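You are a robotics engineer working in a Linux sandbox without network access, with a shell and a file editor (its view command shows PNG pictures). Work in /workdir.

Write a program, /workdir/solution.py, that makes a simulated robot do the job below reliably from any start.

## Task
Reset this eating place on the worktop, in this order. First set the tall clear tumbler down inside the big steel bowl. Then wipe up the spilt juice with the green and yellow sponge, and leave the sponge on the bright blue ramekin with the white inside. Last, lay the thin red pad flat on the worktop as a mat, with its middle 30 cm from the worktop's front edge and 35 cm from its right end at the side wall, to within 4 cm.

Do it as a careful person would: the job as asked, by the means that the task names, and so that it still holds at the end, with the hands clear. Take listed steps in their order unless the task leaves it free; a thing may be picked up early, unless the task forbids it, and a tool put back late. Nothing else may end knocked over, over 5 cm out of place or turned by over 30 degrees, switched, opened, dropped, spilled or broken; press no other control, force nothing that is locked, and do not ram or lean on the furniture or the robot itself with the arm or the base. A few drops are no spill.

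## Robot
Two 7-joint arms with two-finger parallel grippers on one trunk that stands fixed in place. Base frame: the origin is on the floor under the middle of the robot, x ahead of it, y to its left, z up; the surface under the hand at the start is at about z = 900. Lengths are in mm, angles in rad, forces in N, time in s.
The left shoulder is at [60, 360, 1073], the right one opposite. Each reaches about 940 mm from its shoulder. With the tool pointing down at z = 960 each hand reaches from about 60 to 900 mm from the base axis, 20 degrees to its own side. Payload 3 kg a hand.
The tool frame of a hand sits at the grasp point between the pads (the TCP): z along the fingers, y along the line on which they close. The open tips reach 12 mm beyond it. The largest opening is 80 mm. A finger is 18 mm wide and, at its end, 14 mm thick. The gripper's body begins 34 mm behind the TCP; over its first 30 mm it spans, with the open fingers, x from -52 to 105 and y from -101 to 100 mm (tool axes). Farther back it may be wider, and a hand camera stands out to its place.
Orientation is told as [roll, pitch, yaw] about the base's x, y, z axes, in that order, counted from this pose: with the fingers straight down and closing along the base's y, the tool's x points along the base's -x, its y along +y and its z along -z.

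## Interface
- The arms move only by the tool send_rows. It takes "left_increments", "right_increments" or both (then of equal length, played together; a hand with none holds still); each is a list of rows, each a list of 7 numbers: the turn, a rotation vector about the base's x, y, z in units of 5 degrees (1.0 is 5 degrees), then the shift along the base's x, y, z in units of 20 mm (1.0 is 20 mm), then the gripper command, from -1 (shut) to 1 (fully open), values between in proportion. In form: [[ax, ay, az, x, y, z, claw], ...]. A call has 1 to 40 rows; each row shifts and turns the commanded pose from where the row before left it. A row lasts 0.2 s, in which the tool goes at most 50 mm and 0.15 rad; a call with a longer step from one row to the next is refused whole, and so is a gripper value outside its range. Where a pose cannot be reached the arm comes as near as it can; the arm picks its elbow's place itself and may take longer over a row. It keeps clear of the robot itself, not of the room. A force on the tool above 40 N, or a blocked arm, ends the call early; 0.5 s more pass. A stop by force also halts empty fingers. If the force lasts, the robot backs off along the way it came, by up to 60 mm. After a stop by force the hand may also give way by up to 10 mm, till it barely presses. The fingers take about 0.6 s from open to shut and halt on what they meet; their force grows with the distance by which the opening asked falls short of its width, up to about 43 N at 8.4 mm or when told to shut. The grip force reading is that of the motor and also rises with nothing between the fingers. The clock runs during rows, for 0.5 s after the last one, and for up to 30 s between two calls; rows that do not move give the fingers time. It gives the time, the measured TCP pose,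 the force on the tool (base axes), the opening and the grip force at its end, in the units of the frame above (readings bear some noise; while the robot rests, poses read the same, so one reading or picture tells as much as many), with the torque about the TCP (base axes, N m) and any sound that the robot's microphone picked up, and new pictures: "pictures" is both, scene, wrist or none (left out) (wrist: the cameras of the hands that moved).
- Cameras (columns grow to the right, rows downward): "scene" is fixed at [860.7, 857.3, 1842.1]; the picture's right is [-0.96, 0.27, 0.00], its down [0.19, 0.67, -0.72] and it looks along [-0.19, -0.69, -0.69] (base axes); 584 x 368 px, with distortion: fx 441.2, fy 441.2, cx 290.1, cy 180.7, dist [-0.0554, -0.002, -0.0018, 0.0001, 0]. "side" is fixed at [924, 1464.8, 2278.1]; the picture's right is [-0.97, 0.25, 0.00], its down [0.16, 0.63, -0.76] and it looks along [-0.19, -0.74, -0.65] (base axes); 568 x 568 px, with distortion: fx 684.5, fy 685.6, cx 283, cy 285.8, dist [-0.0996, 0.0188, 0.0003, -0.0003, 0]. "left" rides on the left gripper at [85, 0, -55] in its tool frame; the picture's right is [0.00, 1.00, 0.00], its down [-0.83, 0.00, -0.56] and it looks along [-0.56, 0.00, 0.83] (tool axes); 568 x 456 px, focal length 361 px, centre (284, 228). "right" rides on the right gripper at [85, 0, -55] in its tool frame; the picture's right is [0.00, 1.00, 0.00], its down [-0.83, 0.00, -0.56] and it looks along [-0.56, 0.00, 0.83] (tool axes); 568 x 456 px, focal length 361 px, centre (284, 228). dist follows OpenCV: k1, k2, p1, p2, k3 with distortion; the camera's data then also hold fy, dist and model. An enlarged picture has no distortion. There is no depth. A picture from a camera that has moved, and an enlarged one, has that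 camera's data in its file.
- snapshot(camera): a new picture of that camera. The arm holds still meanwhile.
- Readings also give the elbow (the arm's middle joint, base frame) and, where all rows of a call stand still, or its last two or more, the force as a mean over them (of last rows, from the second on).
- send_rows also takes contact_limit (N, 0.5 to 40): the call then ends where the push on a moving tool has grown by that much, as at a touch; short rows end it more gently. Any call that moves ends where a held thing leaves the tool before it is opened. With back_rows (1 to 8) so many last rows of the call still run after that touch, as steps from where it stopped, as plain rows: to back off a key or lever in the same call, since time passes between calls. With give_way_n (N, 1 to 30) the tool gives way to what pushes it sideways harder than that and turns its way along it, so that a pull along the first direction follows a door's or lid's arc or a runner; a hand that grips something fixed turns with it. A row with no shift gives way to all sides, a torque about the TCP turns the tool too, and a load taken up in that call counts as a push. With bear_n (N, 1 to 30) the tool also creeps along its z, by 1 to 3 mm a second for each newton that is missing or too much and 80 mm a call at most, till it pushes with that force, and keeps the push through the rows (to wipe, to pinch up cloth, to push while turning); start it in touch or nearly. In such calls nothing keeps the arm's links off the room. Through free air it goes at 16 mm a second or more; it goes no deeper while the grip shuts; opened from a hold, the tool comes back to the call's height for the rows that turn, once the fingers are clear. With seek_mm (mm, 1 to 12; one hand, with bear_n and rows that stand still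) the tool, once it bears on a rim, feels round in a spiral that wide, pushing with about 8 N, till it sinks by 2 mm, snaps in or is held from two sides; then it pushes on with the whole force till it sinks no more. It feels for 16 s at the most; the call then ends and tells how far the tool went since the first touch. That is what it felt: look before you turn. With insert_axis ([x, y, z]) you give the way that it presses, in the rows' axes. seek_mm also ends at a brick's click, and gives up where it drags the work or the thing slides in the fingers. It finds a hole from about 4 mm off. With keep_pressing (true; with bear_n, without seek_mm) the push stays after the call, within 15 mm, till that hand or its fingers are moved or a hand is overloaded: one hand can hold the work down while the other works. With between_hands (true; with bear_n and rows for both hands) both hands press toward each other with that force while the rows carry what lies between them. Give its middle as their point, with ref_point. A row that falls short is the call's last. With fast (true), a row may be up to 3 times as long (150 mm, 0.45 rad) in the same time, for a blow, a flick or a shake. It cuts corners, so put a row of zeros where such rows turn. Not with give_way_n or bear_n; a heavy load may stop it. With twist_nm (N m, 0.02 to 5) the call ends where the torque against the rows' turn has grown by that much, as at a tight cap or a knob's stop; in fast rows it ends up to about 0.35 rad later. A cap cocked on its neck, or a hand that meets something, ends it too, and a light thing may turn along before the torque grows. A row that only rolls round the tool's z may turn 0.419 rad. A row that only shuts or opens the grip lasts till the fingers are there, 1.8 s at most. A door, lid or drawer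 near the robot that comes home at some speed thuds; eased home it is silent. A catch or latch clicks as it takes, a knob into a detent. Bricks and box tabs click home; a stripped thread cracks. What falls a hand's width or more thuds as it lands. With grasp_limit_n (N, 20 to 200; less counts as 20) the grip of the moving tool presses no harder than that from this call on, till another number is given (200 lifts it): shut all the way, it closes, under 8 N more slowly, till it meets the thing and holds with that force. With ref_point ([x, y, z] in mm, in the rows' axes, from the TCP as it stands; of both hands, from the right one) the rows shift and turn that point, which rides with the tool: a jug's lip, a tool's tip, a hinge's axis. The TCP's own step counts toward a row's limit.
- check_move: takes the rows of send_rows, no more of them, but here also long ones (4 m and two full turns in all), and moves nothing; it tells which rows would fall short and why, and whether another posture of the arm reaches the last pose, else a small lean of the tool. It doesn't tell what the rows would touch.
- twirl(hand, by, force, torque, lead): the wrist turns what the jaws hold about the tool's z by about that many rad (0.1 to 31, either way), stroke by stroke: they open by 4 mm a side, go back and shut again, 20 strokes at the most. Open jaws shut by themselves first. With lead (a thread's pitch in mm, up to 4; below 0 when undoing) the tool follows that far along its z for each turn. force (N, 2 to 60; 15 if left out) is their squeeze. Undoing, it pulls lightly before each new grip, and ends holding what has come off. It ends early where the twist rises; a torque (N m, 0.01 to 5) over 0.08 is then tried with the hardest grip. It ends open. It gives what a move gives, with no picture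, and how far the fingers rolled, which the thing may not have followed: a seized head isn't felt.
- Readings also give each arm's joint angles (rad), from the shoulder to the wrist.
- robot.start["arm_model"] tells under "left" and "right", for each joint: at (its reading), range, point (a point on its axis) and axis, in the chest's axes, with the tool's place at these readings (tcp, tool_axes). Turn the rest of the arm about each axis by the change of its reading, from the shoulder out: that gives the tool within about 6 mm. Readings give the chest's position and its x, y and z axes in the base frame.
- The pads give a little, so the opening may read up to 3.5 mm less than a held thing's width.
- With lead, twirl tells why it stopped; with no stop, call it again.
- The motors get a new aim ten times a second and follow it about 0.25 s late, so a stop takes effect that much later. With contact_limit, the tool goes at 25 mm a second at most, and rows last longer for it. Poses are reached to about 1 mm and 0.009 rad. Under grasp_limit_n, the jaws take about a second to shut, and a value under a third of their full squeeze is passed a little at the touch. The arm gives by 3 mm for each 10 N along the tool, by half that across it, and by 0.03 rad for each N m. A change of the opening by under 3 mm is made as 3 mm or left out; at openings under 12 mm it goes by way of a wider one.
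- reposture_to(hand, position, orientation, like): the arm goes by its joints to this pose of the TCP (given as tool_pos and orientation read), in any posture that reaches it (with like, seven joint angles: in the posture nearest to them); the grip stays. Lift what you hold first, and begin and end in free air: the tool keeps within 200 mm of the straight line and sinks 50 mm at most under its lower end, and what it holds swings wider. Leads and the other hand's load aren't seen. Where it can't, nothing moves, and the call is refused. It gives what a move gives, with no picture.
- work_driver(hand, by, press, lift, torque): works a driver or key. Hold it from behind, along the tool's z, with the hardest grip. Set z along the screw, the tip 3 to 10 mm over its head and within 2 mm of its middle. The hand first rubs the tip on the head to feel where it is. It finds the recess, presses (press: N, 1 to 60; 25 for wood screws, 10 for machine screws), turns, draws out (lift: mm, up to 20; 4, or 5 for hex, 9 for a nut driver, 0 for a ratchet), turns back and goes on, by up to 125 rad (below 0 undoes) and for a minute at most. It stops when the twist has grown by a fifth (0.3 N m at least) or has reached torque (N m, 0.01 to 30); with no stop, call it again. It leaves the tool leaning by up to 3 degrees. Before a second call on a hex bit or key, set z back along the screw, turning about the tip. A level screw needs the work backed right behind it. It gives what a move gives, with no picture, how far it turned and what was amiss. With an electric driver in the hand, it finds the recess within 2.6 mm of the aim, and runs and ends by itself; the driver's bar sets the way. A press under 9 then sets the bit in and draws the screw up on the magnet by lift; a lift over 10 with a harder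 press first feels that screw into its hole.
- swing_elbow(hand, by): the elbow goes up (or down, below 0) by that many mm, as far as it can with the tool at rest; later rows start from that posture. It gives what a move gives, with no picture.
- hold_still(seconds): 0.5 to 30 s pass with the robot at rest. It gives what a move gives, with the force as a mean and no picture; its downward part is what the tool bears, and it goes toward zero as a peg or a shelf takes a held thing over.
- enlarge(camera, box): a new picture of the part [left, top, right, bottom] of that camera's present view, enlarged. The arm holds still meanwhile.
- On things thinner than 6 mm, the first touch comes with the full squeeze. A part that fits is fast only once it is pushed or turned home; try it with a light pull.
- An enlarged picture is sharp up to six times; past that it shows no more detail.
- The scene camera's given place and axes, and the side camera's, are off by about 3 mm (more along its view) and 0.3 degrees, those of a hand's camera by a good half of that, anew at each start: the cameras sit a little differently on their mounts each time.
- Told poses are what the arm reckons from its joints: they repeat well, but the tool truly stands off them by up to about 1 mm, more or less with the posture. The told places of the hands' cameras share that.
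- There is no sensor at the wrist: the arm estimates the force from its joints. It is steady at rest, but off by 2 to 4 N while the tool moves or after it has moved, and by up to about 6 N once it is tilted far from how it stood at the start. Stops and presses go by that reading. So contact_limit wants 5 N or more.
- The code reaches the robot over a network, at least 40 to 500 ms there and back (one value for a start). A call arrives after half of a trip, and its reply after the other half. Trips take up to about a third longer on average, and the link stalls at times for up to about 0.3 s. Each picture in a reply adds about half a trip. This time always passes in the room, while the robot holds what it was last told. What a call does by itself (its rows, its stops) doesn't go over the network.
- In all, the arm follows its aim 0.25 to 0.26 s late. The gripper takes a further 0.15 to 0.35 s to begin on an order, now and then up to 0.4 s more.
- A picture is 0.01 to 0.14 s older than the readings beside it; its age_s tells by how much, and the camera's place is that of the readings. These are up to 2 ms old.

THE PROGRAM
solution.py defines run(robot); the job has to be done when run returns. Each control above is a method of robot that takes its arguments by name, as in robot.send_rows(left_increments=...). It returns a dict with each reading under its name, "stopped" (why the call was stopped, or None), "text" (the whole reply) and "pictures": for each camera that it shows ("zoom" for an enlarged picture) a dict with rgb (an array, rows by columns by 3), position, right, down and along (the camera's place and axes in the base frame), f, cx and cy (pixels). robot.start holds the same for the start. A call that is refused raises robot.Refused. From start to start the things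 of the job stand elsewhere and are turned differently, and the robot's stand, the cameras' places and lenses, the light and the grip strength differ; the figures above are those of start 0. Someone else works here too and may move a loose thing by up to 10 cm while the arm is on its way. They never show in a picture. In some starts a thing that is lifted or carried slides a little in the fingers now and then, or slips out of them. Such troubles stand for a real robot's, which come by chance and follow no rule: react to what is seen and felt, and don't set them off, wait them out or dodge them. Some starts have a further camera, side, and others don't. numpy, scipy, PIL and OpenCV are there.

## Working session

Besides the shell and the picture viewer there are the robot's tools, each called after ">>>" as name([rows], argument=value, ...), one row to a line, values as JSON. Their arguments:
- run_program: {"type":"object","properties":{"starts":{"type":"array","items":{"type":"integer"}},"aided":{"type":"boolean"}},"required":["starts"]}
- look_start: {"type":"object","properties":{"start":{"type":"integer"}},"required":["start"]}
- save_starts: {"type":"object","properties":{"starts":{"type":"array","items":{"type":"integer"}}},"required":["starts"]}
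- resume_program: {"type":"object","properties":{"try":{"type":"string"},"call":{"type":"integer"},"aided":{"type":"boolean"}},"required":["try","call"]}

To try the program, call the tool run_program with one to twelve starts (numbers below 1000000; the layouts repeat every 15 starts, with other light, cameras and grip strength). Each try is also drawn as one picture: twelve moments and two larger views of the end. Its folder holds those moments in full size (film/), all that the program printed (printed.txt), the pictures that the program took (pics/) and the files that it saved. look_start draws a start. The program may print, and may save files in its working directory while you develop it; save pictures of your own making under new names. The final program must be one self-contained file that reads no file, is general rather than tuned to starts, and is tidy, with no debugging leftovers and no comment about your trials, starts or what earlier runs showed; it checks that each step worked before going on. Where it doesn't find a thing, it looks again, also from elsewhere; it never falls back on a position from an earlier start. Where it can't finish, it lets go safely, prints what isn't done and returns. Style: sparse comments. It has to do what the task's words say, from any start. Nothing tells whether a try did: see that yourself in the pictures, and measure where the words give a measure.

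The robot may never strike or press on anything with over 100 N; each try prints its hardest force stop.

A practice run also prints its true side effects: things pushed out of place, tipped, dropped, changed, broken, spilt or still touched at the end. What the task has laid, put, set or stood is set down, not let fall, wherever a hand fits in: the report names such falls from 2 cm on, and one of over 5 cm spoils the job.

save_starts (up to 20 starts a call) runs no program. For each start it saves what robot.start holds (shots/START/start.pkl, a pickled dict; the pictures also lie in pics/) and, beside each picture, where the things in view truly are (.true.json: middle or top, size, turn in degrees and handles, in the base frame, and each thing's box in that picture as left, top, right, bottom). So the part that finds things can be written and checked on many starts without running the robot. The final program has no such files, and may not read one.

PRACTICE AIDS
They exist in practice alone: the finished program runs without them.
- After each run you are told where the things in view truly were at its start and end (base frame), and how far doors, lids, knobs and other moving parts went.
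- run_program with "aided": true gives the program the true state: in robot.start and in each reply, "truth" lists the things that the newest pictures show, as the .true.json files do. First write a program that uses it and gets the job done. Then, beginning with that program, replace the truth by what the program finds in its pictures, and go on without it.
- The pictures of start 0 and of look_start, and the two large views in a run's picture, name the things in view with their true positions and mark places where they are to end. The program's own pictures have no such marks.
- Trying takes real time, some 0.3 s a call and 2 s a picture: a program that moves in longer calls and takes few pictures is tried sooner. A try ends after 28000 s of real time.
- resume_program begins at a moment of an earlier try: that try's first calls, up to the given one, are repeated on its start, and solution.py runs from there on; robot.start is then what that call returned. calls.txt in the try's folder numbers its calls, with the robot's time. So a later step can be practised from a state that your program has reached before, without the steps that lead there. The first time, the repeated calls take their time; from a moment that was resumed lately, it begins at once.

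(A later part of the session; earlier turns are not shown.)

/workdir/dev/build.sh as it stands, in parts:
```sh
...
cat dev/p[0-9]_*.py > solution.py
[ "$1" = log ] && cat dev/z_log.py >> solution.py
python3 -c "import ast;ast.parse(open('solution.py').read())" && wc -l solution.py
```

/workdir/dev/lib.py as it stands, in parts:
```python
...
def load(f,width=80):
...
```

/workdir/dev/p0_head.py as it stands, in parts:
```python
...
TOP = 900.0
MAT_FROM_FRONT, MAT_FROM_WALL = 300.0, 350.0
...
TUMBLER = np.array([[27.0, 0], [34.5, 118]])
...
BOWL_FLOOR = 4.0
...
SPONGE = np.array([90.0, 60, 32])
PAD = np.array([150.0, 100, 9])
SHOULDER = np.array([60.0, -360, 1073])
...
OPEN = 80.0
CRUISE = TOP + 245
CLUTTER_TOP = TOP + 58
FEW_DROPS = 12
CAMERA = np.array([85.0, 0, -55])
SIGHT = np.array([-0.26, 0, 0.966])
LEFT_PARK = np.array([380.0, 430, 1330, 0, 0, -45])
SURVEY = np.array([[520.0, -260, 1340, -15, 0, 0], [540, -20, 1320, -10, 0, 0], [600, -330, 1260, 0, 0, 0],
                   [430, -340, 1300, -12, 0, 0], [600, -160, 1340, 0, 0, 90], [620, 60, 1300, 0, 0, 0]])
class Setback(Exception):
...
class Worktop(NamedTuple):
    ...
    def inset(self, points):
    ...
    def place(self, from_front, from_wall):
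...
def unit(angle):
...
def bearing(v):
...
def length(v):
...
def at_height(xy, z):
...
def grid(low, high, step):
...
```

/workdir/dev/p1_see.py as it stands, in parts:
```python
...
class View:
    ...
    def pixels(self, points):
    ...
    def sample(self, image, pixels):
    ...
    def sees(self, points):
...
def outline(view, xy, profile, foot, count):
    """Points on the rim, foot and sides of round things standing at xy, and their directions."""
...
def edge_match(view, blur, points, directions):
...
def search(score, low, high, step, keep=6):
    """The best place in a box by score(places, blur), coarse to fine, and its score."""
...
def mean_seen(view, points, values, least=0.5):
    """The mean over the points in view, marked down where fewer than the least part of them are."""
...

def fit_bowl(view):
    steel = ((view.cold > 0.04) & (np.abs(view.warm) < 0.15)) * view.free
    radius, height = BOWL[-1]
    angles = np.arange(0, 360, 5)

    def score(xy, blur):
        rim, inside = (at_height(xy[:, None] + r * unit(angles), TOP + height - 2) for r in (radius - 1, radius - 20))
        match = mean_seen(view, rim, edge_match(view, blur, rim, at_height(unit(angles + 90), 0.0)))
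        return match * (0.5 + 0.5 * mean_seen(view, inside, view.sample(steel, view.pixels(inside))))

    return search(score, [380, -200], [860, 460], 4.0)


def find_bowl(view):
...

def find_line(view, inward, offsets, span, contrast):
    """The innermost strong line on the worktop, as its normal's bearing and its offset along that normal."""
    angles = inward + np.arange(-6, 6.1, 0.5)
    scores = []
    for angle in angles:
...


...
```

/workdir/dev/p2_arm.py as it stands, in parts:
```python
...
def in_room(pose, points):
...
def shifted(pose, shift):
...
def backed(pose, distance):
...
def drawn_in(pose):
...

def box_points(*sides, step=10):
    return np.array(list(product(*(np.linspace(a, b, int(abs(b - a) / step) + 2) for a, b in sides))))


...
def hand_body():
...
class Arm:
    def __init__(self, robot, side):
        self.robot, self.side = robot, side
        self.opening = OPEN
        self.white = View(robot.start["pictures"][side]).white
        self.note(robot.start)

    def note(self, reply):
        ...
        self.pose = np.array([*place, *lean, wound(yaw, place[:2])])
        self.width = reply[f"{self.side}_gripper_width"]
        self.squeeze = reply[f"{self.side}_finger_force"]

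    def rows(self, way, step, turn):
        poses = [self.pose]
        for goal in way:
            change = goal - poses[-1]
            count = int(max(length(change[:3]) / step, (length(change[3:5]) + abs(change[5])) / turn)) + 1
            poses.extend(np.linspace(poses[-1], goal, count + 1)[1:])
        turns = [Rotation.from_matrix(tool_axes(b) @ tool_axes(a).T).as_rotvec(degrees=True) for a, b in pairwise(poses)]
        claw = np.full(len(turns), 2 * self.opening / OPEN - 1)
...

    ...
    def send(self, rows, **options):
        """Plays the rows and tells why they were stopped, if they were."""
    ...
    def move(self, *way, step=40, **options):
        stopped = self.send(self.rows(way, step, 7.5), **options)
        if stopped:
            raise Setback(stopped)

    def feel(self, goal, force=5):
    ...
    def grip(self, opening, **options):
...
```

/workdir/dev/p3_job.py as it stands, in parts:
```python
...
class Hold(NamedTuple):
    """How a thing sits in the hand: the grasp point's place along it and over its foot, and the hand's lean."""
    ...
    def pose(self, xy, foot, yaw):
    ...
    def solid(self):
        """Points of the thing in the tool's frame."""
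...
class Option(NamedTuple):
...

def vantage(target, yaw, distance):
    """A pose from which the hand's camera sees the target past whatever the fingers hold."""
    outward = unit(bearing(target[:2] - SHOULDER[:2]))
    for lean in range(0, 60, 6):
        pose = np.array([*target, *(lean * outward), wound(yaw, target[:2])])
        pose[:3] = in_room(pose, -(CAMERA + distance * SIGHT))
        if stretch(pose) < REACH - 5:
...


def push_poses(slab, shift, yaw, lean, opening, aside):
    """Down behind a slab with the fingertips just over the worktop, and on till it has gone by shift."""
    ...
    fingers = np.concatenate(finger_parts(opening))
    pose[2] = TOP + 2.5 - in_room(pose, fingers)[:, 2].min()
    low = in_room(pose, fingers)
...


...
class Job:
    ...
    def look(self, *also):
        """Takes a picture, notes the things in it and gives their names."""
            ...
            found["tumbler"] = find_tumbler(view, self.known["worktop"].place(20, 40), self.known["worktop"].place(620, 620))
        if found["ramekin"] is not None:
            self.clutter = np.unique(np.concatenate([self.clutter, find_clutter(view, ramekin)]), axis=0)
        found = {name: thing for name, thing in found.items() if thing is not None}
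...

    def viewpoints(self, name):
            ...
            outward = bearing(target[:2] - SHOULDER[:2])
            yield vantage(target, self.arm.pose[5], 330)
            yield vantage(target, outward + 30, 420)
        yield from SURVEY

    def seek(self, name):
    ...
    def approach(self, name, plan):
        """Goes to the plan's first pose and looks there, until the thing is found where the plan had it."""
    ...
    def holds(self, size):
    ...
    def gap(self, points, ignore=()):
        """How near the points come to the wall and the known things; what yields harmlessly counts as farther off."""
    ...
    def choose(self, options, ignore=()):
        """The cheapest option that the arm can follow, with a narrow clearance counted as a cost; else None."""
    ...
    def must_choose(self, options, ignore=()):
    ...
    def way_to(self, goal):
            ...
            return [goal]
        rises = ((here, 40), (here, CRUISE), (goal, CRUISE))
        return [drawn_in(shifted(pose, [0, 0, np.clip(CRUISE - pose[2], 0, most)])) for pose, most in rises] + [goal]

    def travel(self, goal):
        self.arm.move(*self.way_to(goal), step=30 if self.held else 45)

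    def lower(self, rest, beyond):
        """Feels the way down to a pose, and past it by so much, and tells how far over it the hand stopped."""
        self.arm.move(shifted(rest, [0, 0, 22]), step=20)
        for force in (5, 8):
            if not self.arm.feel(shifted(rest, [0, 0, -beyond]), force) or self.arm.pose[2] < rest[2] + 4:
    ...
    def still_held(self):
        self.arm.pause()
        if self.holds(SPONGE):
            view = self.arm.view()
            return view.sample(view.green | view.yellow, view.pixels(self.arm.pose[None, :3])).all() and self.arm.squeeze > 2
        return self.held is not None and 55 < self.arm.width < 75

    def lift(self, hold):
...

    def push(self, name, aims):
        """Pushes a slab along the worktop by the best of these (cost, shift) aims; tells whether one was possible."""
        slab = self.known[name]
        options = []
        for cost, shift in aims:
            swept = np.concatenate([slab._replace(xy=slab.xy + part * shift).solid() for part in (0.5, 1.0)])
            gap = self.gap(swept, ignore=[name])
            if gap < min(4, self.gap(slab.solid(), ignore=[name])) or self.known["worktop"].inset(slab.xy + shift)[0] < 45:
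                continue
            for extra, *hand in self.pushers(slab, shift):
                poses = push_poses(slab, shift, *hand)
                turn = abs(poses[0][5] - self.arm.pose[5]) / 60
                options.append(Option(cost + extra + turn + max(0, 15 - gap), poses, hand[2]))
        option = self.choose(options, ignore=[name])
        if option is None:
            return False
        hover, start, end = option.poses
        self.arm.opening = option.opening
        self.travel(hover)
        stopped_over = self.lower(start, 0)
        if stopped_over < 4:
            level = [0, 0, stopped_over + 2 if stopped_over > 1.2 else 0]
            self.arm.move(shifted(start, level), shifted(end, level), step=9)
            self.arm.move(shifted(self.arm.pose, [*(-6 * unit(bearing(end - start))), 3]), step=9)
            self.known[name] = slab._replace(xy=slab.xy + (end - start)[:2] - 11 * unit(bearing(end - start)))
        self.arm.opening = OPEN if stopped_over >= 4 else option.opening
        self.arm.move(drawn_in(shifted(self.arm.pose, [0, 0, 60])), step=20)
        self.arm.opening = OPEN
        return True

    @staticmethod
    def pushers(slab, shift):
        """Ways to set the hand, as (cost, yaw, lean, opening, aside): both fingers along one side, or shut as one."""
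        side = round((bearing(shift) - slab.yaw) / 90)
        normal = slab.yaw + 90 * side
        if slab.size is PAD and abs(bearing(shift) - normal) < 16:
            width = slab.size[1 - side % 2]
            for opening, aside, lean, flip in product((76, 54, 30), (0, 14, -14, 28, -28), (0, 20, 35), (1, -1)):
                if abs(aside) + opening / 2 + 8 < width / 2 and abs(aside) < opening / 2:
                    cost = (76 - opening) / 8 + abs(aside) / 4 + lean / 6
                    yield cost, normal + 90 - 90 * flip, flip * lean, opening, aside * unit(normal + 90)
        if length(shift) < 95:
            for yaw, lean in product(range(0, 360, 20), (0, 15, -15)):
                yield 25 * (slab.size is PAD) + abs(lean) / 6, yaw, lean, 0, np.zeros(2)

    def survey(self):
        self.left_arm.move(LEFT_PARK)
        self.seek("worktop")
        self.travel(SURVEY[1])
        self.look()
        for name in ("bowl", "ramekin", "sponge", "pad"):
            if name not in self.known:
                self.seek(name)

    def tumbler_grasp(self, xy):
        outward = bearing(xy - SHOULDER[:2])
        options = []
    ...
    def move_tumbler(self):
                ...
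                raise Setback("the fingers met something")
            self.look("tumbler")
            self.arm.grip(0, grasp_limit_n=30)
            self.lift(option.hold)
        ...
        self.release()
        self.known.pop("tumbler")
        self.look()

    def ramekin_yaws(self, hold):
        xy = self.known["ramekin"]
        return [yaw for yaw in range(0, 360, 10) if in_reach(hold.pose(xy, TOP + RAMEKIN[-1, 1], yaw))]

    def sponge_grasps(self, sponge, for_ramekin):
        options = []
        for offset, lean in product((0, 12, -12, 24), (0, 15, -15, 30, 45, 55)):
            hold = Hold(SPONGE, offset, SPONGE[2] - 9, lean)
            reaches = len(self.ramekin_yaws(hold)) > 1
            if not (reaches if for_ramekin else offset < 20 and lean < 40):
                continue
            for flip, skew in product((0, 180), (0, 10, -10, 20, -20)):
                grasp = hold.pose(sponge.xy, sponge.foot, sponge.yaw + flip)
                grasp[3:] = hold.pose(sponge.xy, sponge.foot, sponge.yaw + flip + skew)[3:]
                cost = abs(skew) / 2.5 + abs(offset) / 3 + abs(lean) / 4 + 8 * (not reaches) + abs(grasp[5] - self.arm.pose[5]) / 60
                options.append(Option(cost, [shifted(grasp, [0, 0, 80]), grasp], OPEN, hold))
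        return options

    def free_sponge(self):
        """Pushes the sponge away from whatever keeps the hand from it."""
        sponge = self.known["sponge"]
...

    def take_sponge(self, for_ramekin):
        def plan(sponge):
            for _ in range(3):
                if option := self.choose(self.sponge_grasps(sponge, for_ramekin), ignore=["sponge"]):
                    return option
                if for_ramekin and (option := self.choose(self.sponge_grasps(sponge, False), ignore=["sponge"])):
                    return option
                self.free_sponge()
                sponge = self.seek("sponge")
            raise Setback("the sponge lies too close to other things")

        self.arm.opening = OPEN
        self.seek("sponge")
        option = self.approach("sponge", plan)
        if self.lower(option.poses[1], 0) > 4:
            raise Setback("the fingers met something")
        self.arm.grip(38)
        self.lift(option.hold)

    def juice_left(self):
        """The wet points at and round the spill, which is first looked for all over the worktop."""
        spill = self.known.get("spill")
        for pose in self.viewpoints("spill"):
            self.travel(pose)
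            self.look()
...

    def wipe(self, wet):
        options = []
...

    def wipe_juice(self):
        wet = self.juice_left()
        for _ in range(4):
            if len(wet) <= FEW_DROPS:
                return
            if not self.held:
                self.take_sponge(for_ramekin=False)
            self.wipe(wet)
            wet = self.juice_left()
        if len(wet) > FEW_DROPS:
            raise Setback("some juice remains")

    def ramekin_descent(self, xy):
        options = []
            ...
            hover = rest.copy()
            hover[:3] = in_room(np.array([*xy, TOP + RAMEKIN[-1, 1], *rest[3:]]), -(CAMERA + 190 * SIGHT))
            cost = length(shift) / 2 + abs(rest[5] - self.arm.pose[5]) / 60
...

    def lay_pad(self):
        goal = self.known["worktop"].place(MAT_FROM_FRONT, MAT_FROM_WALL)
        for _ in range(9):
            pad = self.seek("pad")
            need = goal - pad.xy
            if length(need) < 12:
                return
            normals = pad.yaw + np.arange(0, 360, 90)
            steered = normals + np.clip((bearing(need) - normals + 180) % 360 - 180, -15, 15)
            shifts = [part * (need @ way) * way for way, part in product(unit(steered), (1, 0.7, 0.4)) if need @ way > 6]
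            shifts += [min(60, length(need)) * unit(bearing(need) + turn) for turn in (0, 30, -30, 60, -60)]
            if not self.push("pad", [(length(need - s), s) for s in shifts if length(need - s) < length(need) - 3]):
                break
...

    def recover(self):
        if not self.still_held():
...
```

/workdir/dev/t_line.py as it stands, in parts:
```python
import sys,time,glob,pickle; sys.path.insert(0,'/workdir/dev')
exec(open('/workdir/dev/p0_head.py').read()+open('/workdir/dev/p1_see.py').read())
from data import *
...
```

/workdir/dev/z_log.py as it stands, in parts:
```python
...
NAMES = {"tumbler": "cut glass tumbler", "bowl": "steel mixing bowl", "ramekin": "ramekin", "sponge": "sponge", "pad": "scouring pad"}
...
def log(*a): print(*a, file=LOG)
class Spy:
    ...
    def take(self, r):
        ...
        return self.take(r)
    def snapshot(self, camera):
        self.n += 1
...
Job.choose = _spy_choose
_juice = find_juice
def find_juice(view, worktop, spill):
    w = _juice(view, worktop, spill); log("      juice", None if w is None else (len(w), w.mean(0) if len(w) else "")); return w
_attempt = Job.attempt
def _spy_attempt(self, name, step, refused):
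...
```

```bash
cd /workdir; cp -r dev dev_bak_$(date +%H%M); python3 - <<'EOF'
import re
def sub(path, old, new):
    s = open(path).read()
    assert s.count(old) == 1, (path, old, s.count(old))
    open(path, "w").write(s.replace(old, new))

H, S, A, J = ("dev/p0_head.py", "dev/p1_see.py", "dev/p2_arm.py", "dev/p3_job.py")
sub(H, "SIGHT = np.array([-0.26, 0, 0.966])\n", "FREE_SIGHT, LADEN_SIGHT = np.array([-0.454, 0, 0.891]), np.array([-0.26, 0, 0.966])\n")

sub(A, '''def box_points(''', '''def steps(start, way, step, turn):
    """The way, cut into steps no longer than these."""
    poses = []
    for a, b in pairwise([start, *way]):
        count = int(max(length((b - a)[:3]) / step, (length((b - a)[3:5]) + abs(b[5] - a[5])) / turn)) + 1
        poses.extend(np.linspace(a, b, count + 1)[1:])
    return poses


def box_points(''')
sub(A, '''        self.opening = OPEN
        self.white''', '''        self.shoulder = SHOULDER * [1, 1 if side == "right" else -1, 1]
        self.opening = OPEN
        self.white''')
sub(A, '''        self.width = reply[''', '''        self.elbow = np.array(reply[f"{self.side}_elbow"])
        self.width = reply[''')
sub(A, '''        poses = [self.pose]
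        for goal in way:
            change = goal - poses[-1]
            count = int(max(length(change[:3]) / step, (length(change[3:5]) + abs(change[5])) / turn)) + 1
            poses.extend(np.linspace(poses[-1], goal, count + 1)[1:])
''', '''        poses = [self.pose, *steps(self.pose, way, step, turn)]
''')
sub(A, '''        stopped = self.send(self.rows(way, step, 7.5), **options)
        if stopped:
            raise Setback(stopped)
''', '''        poses, count = steps(self.pose, way, step, 7.5), 36 if options else 14
        for first in range(0, len(poses), count):
            part = poses[first:first + count]
            stopped = self.send(self.rows(part, step + 2, 8), **options)
            if stopped or length((self.pose - part[-1])[:3]) > 15:
                raise Setback(stopped or "the arm fell short")
            if not options and self.pose[2] > TOP + 40:
                self.raise_elbow()

    def raise_elbow(self):
        """Keeps the elbow over the line from shoulder to wrist, and so off the wall."""
        across = unit(bearing(backed(self.pose, 207)[:3] - self.shoulder) + 90)
        if abs((self.elbow - self.shoulder)[:2] @ across) > 45:
            self.note(self.robot.swing_elbow(hand=self.side, by=200))
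''')

sub(S, '''def fit_bowl(view):''', '''def tumbler_stands_in(view, bowl):
    def score(xy, blur):
        rim = outline(view, xy, TUMBLER, TOP + BOWL_FLOOR, 72)[0]["rim"]
        return mean_seen(view, rim[0], edge_match(view, blur, *rim), 0.7)

    return search(score, bowl - 27, bowl + 27, 3.0)[1]


def fit_bowl(view):''')

sub(J, '''def vantage(target, yaw, distance):
    """A pose from which the hand's camera sees the target past whatever the fingers hold."""
''', '''def vantage(target, yaw, sight):
    """A pose in which the hand's camera has the target at the end of this line of sight."""
''')
sub(J, "in_room(pose, -(CAMERA + distance * SIGHT))", "in_room(pose, -(CAMERA + sight))")
sub(J, "TOP + 2.5 - in_room", "TOP + 3 - in_room")
sub(J, '''            yield vantage(target, self.arm.pose[5], 330)
            yield vantage(target, outward + 30, 420)
''', '''            sight = LADEN_SIGHT if self.held else FREE_SIGHT
            yield self.off_wall(vantage(target, self.arm.pose[5], 330 * sight))
            yield self.off_wall(vantage(target, outward + 30, 420 * sight))
''')
sub(J, '''        rises = ((here, 40), (here, CRUISE), (goal, CRUISE))
        return [drawn_in(shifted(pose, [0, 0, np.clip(CRUISE - pose[2], 0, most)])) for pose, most in rises] + [goal]
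''', '''        rises = ((here, 40), (here, CRUISE), (goal, CRUISE))
        up, *high = (drawn_in(shifted(pose, [0, 0, np.clip(CRUISE - pose[2], 0, most)])) for pose, most in rises)
        return [up, *(drawn_in(self.off_wall(pose)) for pose in steps(up, high, 85, 22)), goal]

    def off_wall(self, pose):
        if (worktop := self.known.get("worktop")) is None:
            return pose
        lack = 30 - worktop.inset(in_room(pose, hand_body()))[:, 1].min()
        return shifted(pose, at_height(max(lack, 0) * worktop.normals[1], 0.0))
''')
sub(J, '''        if self.holds(SPONGE):
            view = self.arm.view()
            return view.sample(view.green | view.yellow, view.pixels(self.arm.pose[None, :3])).all() and self.arm.squeeze > 2
''', '''        if self.holds(SPONGE):
            return self.arm.squeeze > 2.5
''')
sub(J, "-(CAMERA + 190 * SIGHT)", "-(CAMERA + 190 * LADEN_SIGHT)")
EOF
grep -n "def push" -A48 dev/p3_job.py | sed -n 1,20p; ls runs; cat runs/009_start1/log.txt | cut -c1-230 | sed -n 1,140p
```

```text
53:def push_poses(slab, shift, yaw, lean, opening, aside):
54-    """Down behind a slab with the fingertips just over the worktop, and on till it has gone by shift."""
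55-    ahead = unit(bearing(shift))
56-    pose = np.array([*(slab.xy + aside), 0, *(-lean * unit(yaw)), wound(yaw, slab.xy)])
57-    fingers = np.concatenate(finger_parts(opening))
58-    pose[2] = TOP + 3 - in_room(pose, fingers)[:, 2].min()
59-    low = in_room(pose, fingers)
60-    low = low[low[:, 2] < TOP + slab.size[2]]
61-    backs = np.arange(150.0)
62-    touching = (np.abs(slab.local(low[:, :2] - backs[:, None, None] * ahead)) < slab.size[:2] / 2).all(2).any(1)
63-    contact = shifted(pose, at_height(-backs[touching].max(initial=0) * ahead, 0.0))
64-    start = shifted(contact, at_height(-11 * ahead, 0.0))
65-    return [shifted(start, [0, 0, 120]), start, shifted(contact, at_height(shift, 0.0))]
66-
67-
68-def lanes(points, yaw):
69-    """A to-and-fro path for the sponge's middle that takes it over all the points."""
70-    frame = np.array([unit(yaw), unit(yaw + 90)])
71-    along, across = (points @ frame.T).T
72-    inset = min(8, np.ptp(across) / 2)
002_start0
003_start0
004_start0
004_start11
004_start14
005_start8
007_start1
007_start13
007_start2
007_start21
007_start26
007_start9
008_start1
008_start13
009_start1
010_start9
== find the things
  1 t=2.6 l rows 10 {} [379.3, 429.9, 1330.1] [  0.  -0. -45.] F [0.3, -1.0, 0.0] w 79.9 gf 0.0 el [-65.0, 408.9, 1371.0]  
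  2 t=4.5 r rows 6 {} [520.2, -260.3, 1339.9] [-0. 15. -0.] F [-2.9, -0.6, -0.4] w 79.9 gf 0.1 el [142.7, -343.9, 1388.0]  
  3 picture v01
      look ('worktop',) ramekin[ 0.7 -0.8] pad[-2.4 -2.1] sponge[-1.3 -0.1] worktop@[ 400. -548.] 0.9s
  4 t=8.0 r rows 9 {} [539.0, -19.0, 1319.7] [ 0. 10.  0.] F [-1.8, -1.5, -1.3] w 79.9 gf 0.0 el [230.0, -262.9, 1335.1]  
  5 picture v02
      look () bowl[-3.7  1. ] ramekin[ 0.5 -0.5] sponge[-1.7 -1.8] 0.8s
== set the tumbler in the bowl
  6 t=11.5 r rows 9 {} [520.5, -260.7, 1340.4] [ 0. 15.  0.] F [-3.1, -0.8, -2.2] w 79.9 gf 0.1 el [143.0, -343.8, 1388.2]  
  7 picture v03
      look ('tumbler',) ramekin[ 0.1 -0.7] pad[-2.3 -2.2] sponge[-1.4 -0.1] tumbler[ 1.2 -3. ] 1.4s
  8 check 13 every row is in reach
      choose 15 (11.7, array([ 728. , -219.5, 1006.3,   34.3,    7.2,  191.9]), 80.0, (np.float64(2.294305745404184), np.float64(106.27660817715596), 35), 'gap', np.float64(115.3)) 0.0s
  9 t=21.1 r rows 37 {} [689.3, -227.4, 1064.5] [  -0.   35. -168.] F [-2.4, -1.6, -1.0] w 79.9 gf 0.0 el [169.9, -336.1, 1380.1]  
 10 picture v04
      look ('tumbler',) tumbler[1.2 1.7] 1.3s
 11 t=23.8 r rows 3 {} [701.7, -219.8, 1043.4] [  -0.   35. -168.] F [-3.9, 1.3, 1.3] w 79.9 gf 0.0 el [190.0, -331.0, 1371.0]  
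 12 t=26.8 r rows 12 {'contact_limit': 7} [728.3, -215.8, 1005.7] [  -0.   35. -168.] F [-0.6, 0.8, -0.5] w 79.9 gf 0.1 el [228.1, -324.0, 1351.0]  
 13 picture v05
      look ('tumbler',) tumbler[-0.4 -1. ] 1.4s
 14 t=30.3 r rows 1 {'grasp_limit_n': 30} [728.6, -215.6, 1005.8] [  -0.   35. -168.] F [-1.1, -0.9, -1.4] w 68.9 gf 26.2 el [228.1, -324.0, 1351.0]  
 15 t=31.7 r rows 4 {} [729.0, -215.7, 1035.6] [  -0.   35. -168.] F [-1.1, 0.3, -2.7] w 68.9 gf 26.3 el [215.1, -327.0, 1359.1]  
      truth moved cut glass tumbler [729.0, -216.0, 959.0] -> [729.0, -216.0, 989.0] tilt 0
 16 still F [-1.2, 0.3, -2.7] w 68.9 gf 26.0
 17 check 9 every row is in reach
      choose 4 (0, array([ 524.8,  169.3, 1010.3,   23.1,   26.3,  228.7]), 80.0, None, 'gap', np.float64(101.6)) 0.0s
 18 t=37.7 r rows 21 {} [524.1, 170.4, 1144.9] [   0.   35. -131.] F [-1.3, -1.4, -3.9] w 68.6 gf 24.5 el [162.8, -268.8, 1368.8]  
      truth moved cut glass tumbler [729.0, -216.0, 989.0] -> [527.0, 171.0, 1098.0] tilt 1
 19 picture v06
      look ('bowl',) bowl[-5.   0.3] ramekin[ 1.4 -0.6] 0.9s
 20 t=40.6 r rows 6 {} [524.0, 168.3, 1055.0] [   0.   35. -131.] F [-2.8, 0.2, -3.7] w 68.6 gf 23.8 el [184.8, -251.0, 1355.1]  
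      truth moved cut glass tumbler [527.0, 171.0, 1098.0] -> [527.0, 169.0, 1009.0] tilt 1
 21 picture v07l
 22 t=42.9 r rows 2 {} [523.3, 168.4, 1032.3] [   0.   35. -131.] F [-3.9, -0.8, -2.7] w 68.0 gf 25.9 el [191.9, -246.0, 1348.9]  
      truth moved cut glass tumbler [527.0, 169.0, 1009.0] -> [526.0, 170.0, 985.0] tilt 0
 23 t=45.3 r rows 8 {'contact_limit': 5} [523.7, 169.0, 1009.3] [   0.   35. -131.] F [-2.8, -1.6, -2.8] w 68.0 gf 26.3 el [199.9, -238.9, 1342.0] stopped in row 8 (right hand): the force on the tool changed by as much as was aske
      truth moved cut glass tumbler [526.0, 170.0, 985.0] -> [527.0, 171.0, 963.0] tilt 0
 24 still F [-2.7, -1.4, -2.5] w 68.0 gf 26.1
 25 t=47.6 r rows 1 {} [523.7, 169.0, 1009.4] [  -0.   35. -132.] F [-2.9, -0.4, -0.8] w 79.9 gf 0.0 el [199.9, -238.9, 1342.0]  
 26 t=49.2 r rows 5 {} [497.0, 138.5, 1066.7] [  -0.   35. -132.] F [-2.2, 0.1, -1.4] w 79.9 gf 0.0 el [155.8, -274.9, 1373.0]  
 27 picture v08
      look () bowl[ 1.7 -2. ] 0.8s
== wipe up the juice
 28 t=58.8 r rows 40 {} [519.3, -261.5, 1341.3] [ 0. 15. -0.] F [-3.4, -1.1, -3.6] w 79.9 gf 0.0 el [145.1, -344.9, 1387.9]  
 29 picture v09
      look () ramekin[-0.1 -0.6] pad[-2.3 -2.2] sponge[-1.2 -0.1] 0.7s
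      juice (1510, array([ 622.1, -181. ]))
 30 t=62.3 r rows 10 {} [575.2, -5.1, 1213.7] [ 0. -0.  0.] F [-2.5, -2.6, -2.9] w 79.9 gf 0.1 el [192.0, -289.1, 1362.9]  
 31 picture v10
      look ('sponge',) bowl[-6.3 -1. ] ramekin[ 1.  -0.2] sponge[-1.6 -1.2] 0.8s
 32 check 9 every row is in reach
      choose 120 (np.float64(1.7), array([575.4,  -7.2, 923. ,  -0. ,   0. , 102.5]), 80.0, (0, np.float64(23.0), 0), 'gap', np.float64(11.0)) 0.1s
 33 t=68.1 r rows 20 {} [574.4, -6.1, 1004.0] [  0.  -0. 103.] F [-3.1, -0.7, -0.6] w 79.9 gf 0.1 el [221.0, -293.1, 1348.9]  
 34 picture v11
      look ('sponge',) ramekin[3.2 0.8] sponge[0.2 1. ] 0.8s
 35 t=70.3 r rows 3 {} [577.8, -5.8, 944.2] [  0.   0. 103.] F [-2.2, -0.8, -1.4] w 79.9 gf 0.0 el [244.9, -287.9, 1332.0]  
 36 t=72.1 r rows 6 {'contact_limit': 5} [577.2, -5.5, 923.0] [  0.  -0. 102.] F [-1.9, -0.2, -0.5] w 79.9 gf 0.0 el [252.9, -285.1, 1326.2]  
 37 t=74.2 r rows 1 {} [577.1, -5.6, 923.8] [  0.  -0. 102.] F [-1.9, -0.3, 0.4] w 30.8 gf 11.6 el [252.1, -285.1, 1326.0] stopped in row 1 (right hand): the held thing left the tool; the commanded pose is now the measured one 
 38 t=75.6 r rows 4 {} [577.3, -5.6, 953.7] [  0.  -0. 102.] F [-1.5, -2.1, -2.4] w 39.7 gf 7.4 el [240.0, -289.0, 1336.0]  
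      truth moved sponge [577.0, -6.0, 917.0] -> [577.0, -6.0, 946.0] tilt None
 39 still F [-1.8, -1.5, -2.3] w 39.7 gf 6.8
 40 picture v12
 41 check 15 every row is in reach
      choose 24 (np.float64(8.1), array([ 599.6, -236.3,  923. ,   -0. ,    0. ,  105. ]), 38, None, 'gap', np.float64(27.9)) 0.1s
 42 t=82.1 r rows 22 {} [668.4, -217.6, 983.6] [  0.  -0. 105.] F [-2.4, -0.9, -1.7] w 39.7 gf 7.5 el [238.0, -345.1, 1345.9]  
      truth moved sponge [577.0, -6.0, 946.0] -> [668.0, -218.0, 976.0] tilt None
 43 t=83.2 r rows 2 {} [667.9, -217.4, 944.8] [ -0.   0. 105.] F [-0.5, -1.4, -0.3] w 39.7 gf 7.0 el [252.0, -343.9, 1336.7]  
      truth moved sponge [668.0, -218.0, 976.0] -> [668.0, -218.0, 937.0] tilt None
 44 t=85.4 r rows 7 {'contact_limit': 5} [668.5, -218.6, 922.2] [  0.  -0. 105.] F [-1.4, 0.3, -0.5] w 39.7 gf 7.4 el [261.8, -344.9, 1328.9] stopped in row 7 (right hand): the force on the tool changed by as much as was asked; th
      truth moved sponge [668.0, -218.0, 937.0] -> [669.0, -219.0, 916.0] tilt None
 45 t=93.5 r rows 37 {'bear_n': 6, 'insert_axis': [0, 0, -1]} [599.8, -233.0, 916.0] [ -0.  -0. 105.] F [-3.5, 2.1, 5.3] w 39.7 gf 8.0 el [215.0, -346.9, 1359.9]  
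      truth moved sponge [669.0, -219.0, 916.0] -> [599.0, -232.0, 916.0] tilt None
 46 t=94.9 r rows 4 {} [598.9, -236.2, 942.6] [ -0.  -0. 105.] F [-1.4, -2.2, -1.0] w 39.7 gf 7.2 el [199.0, -347.0, 1368.0]  
      truth moved sponge [599.0, -232.0, 916.0] -> [599.0, -237.0, 936.0] tilt None
 47 still F [-1.5, -2.2, -0.9] w 39.7 gf 7.4
 48 picture v13
 49 t=99.4 r rows 13 {} [622.2, -181.5, 1213.2] [  0.   0. 105.] F [-1.6, -0.6, -0.2] w 39.7 gf 7.5 el [168.0, -334.0, 1379.9]  
      truth moved sponge [599.0, -236.0, 936.0] -> [623.0, -182.0, 1206.0] tilt None
 50 picture v14
      look ()  0.8s
      juice (0, '')
== leave the sponge on the ramekin
 51 t=103.0 r rows 10 {} [679.7, 6.5, 1212.5] [ -6.  -1. 105.] F [-2.7, -1.5, 0.3] w 39.7 gf 7.5 el [275.9, -262.0, 1297.9]  
      truth moved sponge [623.0, -182.0, 1206.0] -> [681.0, 6.0, 1206.0] tilt None
 52 picture v15
      look ('ramekin',) bowl[ 7.  -2.7] ramekin[0.7 0. ] 0.7s
 53 check 8 every row is in reach
      choose 210 (np.float64(3.4), array([698.2,  15.7, 969. ,  -0. ,   0. , 160. ]), 72, None, 'gap', np.float64(13.9)) 0.8s
 54 t=108.3 r rows 14 {} [667.2, 32.0, 1074.8] [ -0.   0. 160.] F [-2.4, -1.2, -1.1] w 39.7 gf 7.1 el [291.0, -268.1, 1285.0]  
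      truth moved sponge [681.0, 6.0, 1206.0] -> [667.0, 32.0, 1068.0] tilt None
 55 picture v16
      look ('ramekin',) ramekin[2.2 0.7] 0.9s
 56 t=110.8 r rows 4 {} [699.4, 16.8, 1004.2] [  0.  -0. 160.] F [-1.9, -0.2, -0.1] w 39.7 gf 7.4 el [315.1, -268.1, 1254.2]  
      truth moved sponge [668.0, 32.0, 1067.0] -> [700.0, 17.0, 997.0] tilt None
 57 t=111.6 r rows 1 {} [700.4, 16.3, 991.5] [  0.   0. 160.] F [-1.9, 0.4, -1.8] w 39.7 gf 7.9 el [317.9, -268.2, 1252.0]  
      truth moved sponge [700.0, 17.0, 997.0] -> [701.0, 16.0, 984.0] tilt None
 58 t=113.6 r rows 7 {'contact_limit': 5} [699.8, 16.3, 965.1] [  0.   0. 160.] F [-3.2, -2.2, 0.7] w 39.7 gf 7.1 el [321.0, -268.0, 1245.9]  
      truth moved sponge [701.0, 16.0, 984.0] -> [700.0, 16.0, 961.0] tilt None
 59 t=114.8 r rows 1 {} [699.6, 16.2, 964.1] [  0.   0. 160.] F [-2.7, -2.1, -1.5] w 71.6 gf 0.1 el [321.9, -268.1, 1245.9]  
 60 t=116.2 r rows 4 {} [698.9, 16.3, 1023.9] [  0.   0. 160.] F [-1.6, -0.6, -2.0] w 71.6 gf 0.2 el [312.1, -266.9, 1258.0]  
 61 t=118.1 r rows 6 {} [679.6, 6.3, 1213.1] [ -5.   4. 160.] F [-2.4, -0.9, -2.2] w 71.6 gf 0.1 el [280.2, -267.0, 1295.9]  
 62 picture v17
      look ('sponge',) bowl[-3.7  0.7] sponge[1.3 0.2] 0.8s
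== lay the pad in its place
 63 t=122.2 r rows 13 {} [458.3, -334.1, 1213.9] [ -0.   0. 160.] F [-1.8, 0.1, -0.9] w 71.6 gf 0.1 el [-22.1, -318.0, 1386.0]  
 64 picture v18
      look ('pad',) pad[ 1.5 -0.8] 0.8s
 65 check 12 every row is in reach
      choose 756 (np.float64(45.8), array([ 603.7, -217.8,  914.5,    0. ,    0. ,   53.9]), 76, None, 'gap', np.float64(50.5)) 0.0s
 66 t=128.8 r rows 20 {} [386.7, -395.2, 1035.0] [ 0. -1. 54.] F [-2.4, -0.7, -1.3] w 75.6 gf 0.0 el [-44.9, -221.9, 1349.9]  
 67 t=130.4 r rows 5 {} [385.8, -392.9, 935.8] [ 0.  0. 54.] F [-2.0, -1.1, -1.3] w 75.6 gf 0.0 el [9.1, -253.2, 1377.1]  
 68 t=132.2 r rows 6 {'contact_limit': 5} [385.8, -393.5, 914.7] [ 0.  0. 54.] F [-1.9, -0.9, -3.8] w 75.6 gf 0.1 el [29.0, -265.1, 1383.7]  
 69 t=139.4 r rows 33 {} [603.9, -218.0, 914.0] [-0.  0. 54.] F [-4.2, -1.6, -2.7] w 75.6 gf 0.1 el [238.2, -406.9, 1342.0]  
      truth moved scouring pad [460.0, -332.0, 905.0] -> [626.0, -159.0, 905.0] tilt 0
 70 t=140.2 r rows 1 {} [600.0, -222.0, 917.5] [-0.  0. 54.] F [-1.8, -1.9, -1.2] w 75.6 gf 0.0 el [232.1, -406.1, 1346.7]  
 71 t=141.7 r rows 4 {} [599.8, -221.7, 977.3] [-0.  0. 54.] F [-1.9, -1.4, -1.0] w 75.6 gf 0.0 el [197.8, -388.1, 1368.0]  
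 72 t=143.9 r rows 8 {} [669.3, -164.3, 1214.0] [-0.  0. 54.] F [-2.9, -2.5, -2.2] w 79.7 gf 0.1 el [246.1, -373.0, 1341.1]  
 73 picture v19
      look ('pad',) ramekin[ 6.9 -3.9] pad[-1.1 -2.8] sponge[0.1 0.2] 0.8s
 74 check 8 every row is in reach
      choose 1026 (np.float64(33.4), array([ 644.9, -191.9,  914.5,    0. ,    0. ,    7. ]), 76, None, 'gap', np.float64(28.9)) 0.1s
 75 t=148.8 r rows 12 {} [557.3, -179.2, 1034.3] [1. 0. 7.] F [-3.4, 0.6, -1.1] w 75.6 gf 0.0 el [130.0, -325.1, 1390.0]  
 76 t=150.4 r rows 5 {} [557.6, -179.6, 936.3] [-0. -0.  7.] F [-3.8, -2.4, 0.0] w 75.6 gf 0.0 el [199.9, -380.9, 1366.9]  
 77 t=152.2 r rows 6 {'contact_limit': 5} [556.7, -180.4, 914.6] [-0. -0.  7.] F [-1.9, 1.0, -1.5] w 75.6 gf 0.1 el [213.9, -386.9, 1358.9]  
 78 t=155.0 r rows 11 {} [644.9, -190.9, 914.3] [0. 0. 7.] F [-1.2, -1.6, -1.7] w 75.6 gf 0.1 el [274.1, -406.0, 1315.0]  
      truth moved scouring pad [626.0, -159.0, 905.0] -> [701.0, -160.0, 905.0] tilt 0
 79 t=155.9 r rows 1 {} [639.9, -191.0, 917.3] [0. 0. 7.] F [-1.5, -3.1, -0.9] w 75.6 gf 0.1 el [268.9, -406.1, 1318.8]  
 80 t=157.3 r rows 4 {} [640.0, -191.2, 977.4] [0. 0. 7.] F [-1.2, -0.7, -1.3] w 75.6 gf 0.1 el [243.0, -396.9, 1340.9]  
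 81 t=159.5 r rows 8 {} [700.6, -171.8, 1213.6] [-0.  0.  7.] F [-1.9, -0.9, 0.0] w 79.7 gf 0.0 el [275.0, -361.8, 1319.0]  
 82 picture v20
      look ('pad',) ramekin[-7.3  3.3] pad[-1.7 -1.6] sponge[-1.1  1.2] 0.8s
 83 check 9 every row is in reach
      choose 612 (np.float64(4.8), array([ 700.5, -117. ,  916.9,   -2.5,   19.8,   97.2]), 76, None, 'gap', np.float64(23.3)) 0.0s
 84 t=165.6 r rows 20 {} [701.5, -69.8, 1036.7] [ -0. -21.  97.] F [-2.3, -1.3, -1.5] w 75.6 gf 0.1 el [325.9, -425.2, 1249.8]  
 85 t=167.4 r rows 5 {} [702.7, -69.6, 939.2] [  0. -20.  97.] F [-2.5, -0.5, -3.5] w 75.6 gf 0.0 el [345.0, -428.1, 1216.9]  
 86 t=169.2 r rows 6 {'contact_limit': 5} [702.3, -69.7, 916.5] [  0. -20.  97.] F [-3.4, -0.2, -1.6] w 75.6 gf 0.1 el [349.0, -427.0, 1209.0]  
 87 t=171.1 r rows 7 {} [701.0, -101.3, 917.7] [  0. -21.  97.] F [-2.0, -1.0, -1.5] w 75.6 gf 0.2 el [340.2, -448.1, 1215.1] stopped in row 7 (right hand): the arm was blocked (forearm on something outside); the commanded pose is
      truth moved scouring pad [701.0, -160.0, 905.0] -> [703.0, -182.0, 905.0] tilt 0
!! stopped in row 7 (right hand): the arm was blocked (forearm on something outside); the commanded pose is now the measured one
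```

```bash
cd /workdir; python3 - <<'EOF'
def sub(path, old, new):
    s = open(path).read()
    assert s.count(old) == 1, (path, old, s.count(old))
    open(path, "w").write(s.replace(old, new))
def between(path, a, b, new):
    s = open(path).read()
    i, j = s.index(a), s.index(b)
    open(path, "w").write(s[:i] + new + s[j:])
H, S, A, J = ("dev/p0_head.py", "dev/p1_see.py", "dev/p2_arm.py", "dev/p3_job.py")

between(J, "    def push(self, name, aims):", "    def survey(self):", '''    def push(self, name, aims):
        """Pushes a slab along the worktop by the best of these (cost, shift) aims; tells whether one was possible."""
        slab = self.known[name]
        least = min(4, self.gap(slab.solid(), ignore=[name]))
        options = []
        for cost, shift in aims:
            gaps = [self.gap(slab._replace(xy=slab.xy + part * shift).solid(), ignore=[name]) for part in (0.33, 0.67, 1)]
            if min(gaps) < least or self.known["worktop"].inset(slab.xy + shift)[0] < 45:
                continue
            cost += max(0, 15 - min(gaps)) + max(0, 70 - gaps[-1]) / 10
            for extra, *hand in pushers(slab, shift):
                poses = push_poses(slab, shift, *hand)
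                options.append(Option(cost + extra + abs(poses[0][5] - self.arm.pose[5]) / 60, poses, hand[2]))
        option = self.choose(options, ignore=[name])
        if option is None:
            return False
        hover, start, end = option.poses
        ahead = unit(bearing(end - start))
        self.arm.opening = option.opening
        self.travel(hover)
        seen = name in self.look() and self.known[name]
        if not seen or length(seen.xy - slab.xy) < 12:
            stopped_over = self.lower(start, 0)
            if stopped_over < 4:
                level = [0, 0, stopped_over + 1.5 if stopped_over > 1.2 else 0]
                self.arm.move(shifted(start, level), shifted(end, level), step=9, gently=True)
                self.arm.move(shifted(self.arm.pose, [*(-6 * ahead), 3]), step=9)
                self.known[name] = slab._replace(xy=slab.xy + (end - start)[:2] - PUSH_RUN_UP * ahead)
            self.arm.move(drawn_in(shifted(self.arm.pose, [0, 0, 60])), step=20)
        self.arm.opening = OPEN
        return True

''')
sub(J, ", step=9, gently=True)", ", step=9)")
sub(J, "at_height(-11 * ahead, 0.0))", "at_height(-PUSH_RUN_UP * ahead, 0.0))")
sub(H, "FEW_DROPS = 12\n", "PUSH_RUN_UP = 11.0\nFEW_DROPS = 12\n")
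sub(J, "def lanes(points, yaw):", '''def pushers(slab, shift):
    """Ways to set the hand, as (cost, yaw, lean, opening, aside): both fingers along one side, or shut as one."""
    side = round((bearing(shift) - slab.yaw) / 90)
    normal = slab.yaw + 90 * side
    if slab.size is PAD and abs(bearing(shift) - normal) < 1:
        width = slab.size[1 - side % 2]
        for opening, aside, lean, flip in product((76, 54, 30), (0, 12, -12, 24, -24), (0, 20, 35), (1, -1)):
            if abs(aside) + opening / 2 + 14 <= width / 2 - 5 and abs(aside) < opening / 2:
                cost = (76 - opening) / 8 + abs(aside) / 4 + lean / 6
                yield cost, normal + 90 - 90 * flip, flip * lean, opening, aside * unit(normal + 90)
    if length(shift) < 95:
        for yaw, lean in product(range(0, 360, 20), (0, 15, -15)):
            yield 60 * (slab.size is PAD) + abs(lean) / 6, yaw, lean, 0, np.zeros(2)


def pad_aims(pad, need):
    """Pushes that bring the pad nearer, as (cost, shift): square to one of its sides, or else short ones aslant."""
    shifts = [(60 * (1 - part), part * (need @ way) * way)
              for way, part in product(unit(pad.yaw + np.arange(0, 360, 90)), (1, 0.7, 0.4)) if part * need @ way > 8]
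    shifts += [(0, min(60, length(need)) * unit(bearing(need) + turn)) for turn in (0, 30, -30, 60, -60)]
    return [(cost + length(need - shift) / 20, shift) for cost, shift in shifts if length(need - shift) < length(need) - 1]


def lanes(points, yaw):''')

between(J, "    def survey(self):", "    def tumbler_grasp(self, xy):", '''    def survey(self):
        self.left_arm.move(LEFT_PARK)
        self.seek("worktop")
        self.look("tumbler", "spill")
        self.travel(SURVEY[1])
        self.look()
        for name in ("bowl", "ramekin", "sponge", "pad", "spill", "tumbler"):
            if name not in self.known:
                self.seek(name)

''')
sub(J, '''        if found["ramekin"] is not None:
            self.clutter''', '''        if "spill" in also:
            found["spill"] = find_spill(view, self.known["worktop"])
        if found["ramekin"] is not None:
            self.clutter''')
sub(J, '''            self.look("tumbler")
            self.arm.grip(0, grasp_limit_n=30)''', '''            self.arm.grip(0, grasp_limit_n=30)''')
sub(J, '''        self.known.pop("tumbler")
        self.look()
''', '''        self.known.pop("tumbler")
        self.look()
        if not tumbler_stands_in(self.latest, self.known["bowl"]):
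            self.seek("bowl")
            if not tumbler_stands_in(self.latest, self.known["bowl"]):
                print("The tumbler was let go in the bowl, but is not seen to stand there.")
''')

between(J, "    def sponge_grasps(self, sponge, for_ramekin):", "    def free_sponge(self):", '''    def sponge_grasps(self, sponge, for_ramekin):
        options = []
        for offset, lean in product((0, 12, -12, 24), (0, 15, -15, 30, 45, 55)):
            hold = Hold(SPONGE, offset, SPONGE[2] - 9, lean)
            reaches = len(self.ramekin_yaws(hold)) > 1
            if (offset > 20 or lean > 40) and not (for_ramekin and reaches):
                continue
            cost = abs(offset) / 3 + abs(lean) / 4 + (0 if reaches else 100 if for_ramekin else 8)
            for flip, skew in product((0, 180), (0, 10, -10, 20, -20)):
                grasp = hold.pose(sponge.xy, sponge.foot, sponge.yaw + flip)
                grasp[3:] = hold.pose(sponge.xy, sponge.foot, sponge.yaw + flip + skew)[3:]
                extra = abs(skew) / 2.5 + abs(grasp[5] - self.arm.pose[5]) / 60
                options.append(Option(cost + extra, [shifted(grasp, [0, 0, 80]), grasp], OPEN, hold))
        return options

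''')
between(J, "    def take_sponge(self, for_ramekin):", "    def wipe(self, wet):", '''    def take_sponge(self, for_ramekin):
        self.arm.opening = OPEN
        for _ in range(3):
            if self.choose(self.sponge_grasps(self.seek("sponge"), for_ramekin), ignore=["sponge"]):
                break
            self.free_sponge()
        option = self.approach("sponge", lambda sponge: self.must_choose(self.sponge_grasps(sponge, for_ramekin), ignore=["sponge"]))
        if self.lower(option.poses[1], 0) > 4:
            raise Setback("the fingers met something")
        self.arm.grip(38)
        self.lift(option.hold)

    def juice_left(self):
        """The wet points at and round the spill."""
        spill = self.known["spill"]
        for pose in self.viewpoints("spill"):
            self.travel(pose)
            self.look()
            if self.latest.sees(at_height(spill, TOP)).all():
                places, wet = wet_map(self.latest, spill.min(0) - 30, spill.max(0) + 30)
                return places[wet]
        raise Setback("the spill is not to be seen")

''')
between(J, "    def wipe_juice(self):", "    def ramekin_descent(self, xy):", '''    def wipe_juice(self):
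        if not self.held:
            self.take_sponge(for_ramekin=False)
        for wipes in range(5):
            wet = self.juice_left()
            if len(wet) <= FEW_DROPS * max(wipes, 1) ** 2:
                return
            self.wipe(wet)
        raise Setback("some juice remains")

''')
between(J, "    def lay_pad(self):", "    def recover(self):", '''    def lay_pad(self):
        goal = self.known["worktop"].place(MAT_FROM_FRONT, MAT_FROM_WALL)
        for _ in range(9):
            pad = self.seek("pad")
            if length(goal - pad.xy) <= 14:
                return
            if not self.push("pad", pad_aims(pad, goal - pad.xy)):
                break
        if length(goal - self.seek("pad").xy) > 30:
            raise Setback("the pad is not at its place")

''')

between(S, "def find_juice(view, worktop, spill):", "def find_line(", '''def wet_map(view, low, high):
    """A grid of places on the worktop, and which of them have the juice's colour."""
    places = grid(low, high, 2.0)
    fringe = ndimage.binary_dilation(view.red | view.green | view.blue | (view.cold < -0.6), iterations=5)
    wet = view.sample(view.juice * view.free * ~fringe, view.pixels(at_height(places, TOP))) > 0.5
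    return places, ndimage.binary_opening(wet, np.ones((2, 2)))


def find_spill(view, worktop):
    places, wet = wet_map(view, worktop.place(10, 10), worktop.place(520, 680))
    labels = ndimage.label(wet)[0]
    largest = labels == 1 + np.bincount(labels.ravel(), minlength=2)[1:].argmax()
    whole = largest.sum() > 150 and view.sees(at_height(places[ndimage.binary_dilation(largest, iterations=3)], TOP)).all()
    return places[largest] if whole else None


''')

Z = "dev/z_log.py"
between(Z, "_juice = find_juice", "_attempt = Job.attempt", '''_left = Job.juice_left
def _spy_left(self):
    w = _left(self); log("      juice", len(w), w.mean(0) if len(w) else ""); return w
Job.juice_left = _spy_left
_stands = tumbler_stands_in
def tumbler_stands_in(view, bowl):
    s = _stands(view, bowl); log("      stands in", s); return s
''')
sub(Z, "    def snapshot(self, camera):", '''    def swing_elbow(self, **k):
        self.n += 1
        r = self.robot.swing_elbow(**k)
        log(f"{self.n:3d} t={r['t']} swing", k["hand"], "el", r[k["hand"] + "_elbow"], r["stopped"] or "")
        return self.take(r)
    def snapshot(self, camera):''')
EOF
cat > dev/t_in.py <<'EOF'
from lib import *
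for f in sorted(glob.glob('/workdir/runs/*/*.pkl')):
    try: v,p=load(f)
    except Exception as e: continue
    T=p.get('truth')
    if not T: continue
    if isinstance(T,list): T={t['name']:t for t in T}
    b=T.get(NAMES['bowl']); t=T.get(NAMES['tumbler'])
    if not b or not t: continue
    b=np.array(b['centre']); t=np.array(t['centre'])
    if find_bowl(v) is None: continue
    print(f[14:], 'IN ' if length(b[:2]-t[:2])<40 and t[2]<970 else 'out', round(float(tumbler_stands_in(v,b[:2])),2), round(length(v.place-b)))
EOF
cd dev; python3 t_in.py | sort -k2,2 -k3,3n | awk '{print}' | (head -40; echo ...; tail -12)
```

```text
009_start1/v24.pkl IN  0.07 593
009_start1/v22.pkl IN  0.15 579
009_start1/v15.pkl IN  0.18 433
009_start1/v10.pkl IN  0.33 364
009_start1/v21.pkl IN  0.4 553
004_start14/t11s.pkl IN  0.42 1107
004_start0/t11s.pkl IN  0.43 1119
009_start1/v17.pkl IN  0.44 437
009_start1/v23.pkl IN  0.44 572
004_start14/t11l.pkl IN  0.47 593
004_start0/t11l.pkl IN  0.58 507
009_start1/v08.pkl IN  0.62 208
004_start0/t11.pkl IN  0.77 315
004_start14/t11.pkl IN  0.86 321
009_start1/v02.pkl out 0.19 480
007_start21/v2.pkl out 0.2 473
007_start2/v2.pkl out 0.21 498
007_start26/v3s.pkl out 0.28 1044
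004_start11/t6s.pkl out 0.29 1081
007_start1/v2.pkl out 0.29 496
004_start11/t3s.pkl out 0.3 1081
004_start14/t6l.pkl out 0.3 594
007_start9/v2.pkl out 0.3 535
004_start0/t6s.pkl out 0.33 1119
004_start14/t6.pkl out 0.34 290
007_start13/v2.pkl out 0.34 522
007_start26/v2.pkl out 0.34 535
007_start13/v3s.pkl out 0.35 1428
004_start11/t11s.pkl out 0.36 1081
004_start0/t3s.pkl out 0.39 1119
009_start1/v06.pkl out 0.39 288
004_start11/t6.pkl out 0.41 283
007_start2/v3s.pkl out 0.41 1093
007_start9/v0l.pkl out 0.44 514
005_start8/d0s.pkl out 0.45 1402
005_start8/d30s.pkl out 0.45 1402
005_start8/d50s.pkl out 0.45 1402
004_start0/t6.pkl out 0.46 284
004_start0/t6l.pkl out 0.46 507
007_start26/v0l.pkl out 0.46 583
...
```

```bash
cd /workdir/dev; python3 t_in.py | sort -k2,2 -k3,3n | tail -22; python3 sheet.py /tmp/a.png 3 1 ../runs/009_start1/v08.png ../runs/004_start0/t11.png ../runs/004_start11/t11.png ../runs/004_start11/t10.png ../runs/009_start1/v06.png ../runs/009_start1/v10.png
```

```text
009_start1/v06.pkl out 0.39 288
004_start11/t6.pkl out 0.41 283
007_start2/v3s.pkl out 0.41 1093
007_start9/v0l.pkl out 0.44 514
005_start8/d0s.pkl out 0.45 1402
005_start8/d30s.pkl out 0.45 1402
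005_start8/d50s.pkl out 0.45 1402
004_start0/t6.pkl out 0.46 284
004_start0/t6l.pkl out 0.46 507
007_start26/v0l.pkl out 0.46 583
004_start11/t11l.pkl out 0.47 584
004_start14/t3s.pkl out 0.47 1107
004_start14/t6s.pkl out 0.47 1107
004_start11/t6l.pkl out 0.48 584
007_start1/v3s.pkl out 0.5 1555
007_start9/v3s.pkl out 0.51 1253
007_start13/v0l.pkl out 0.56 578
007_start2/v0l.pkl out 0.56 563
007_start21/v3s.pkl out 0.57 1095
007_start21/v0l.pkl out 0.59 583
007_start1/v0l.pkl out 0.62 558
004_start11/t11.pkl out 0.91 309
```

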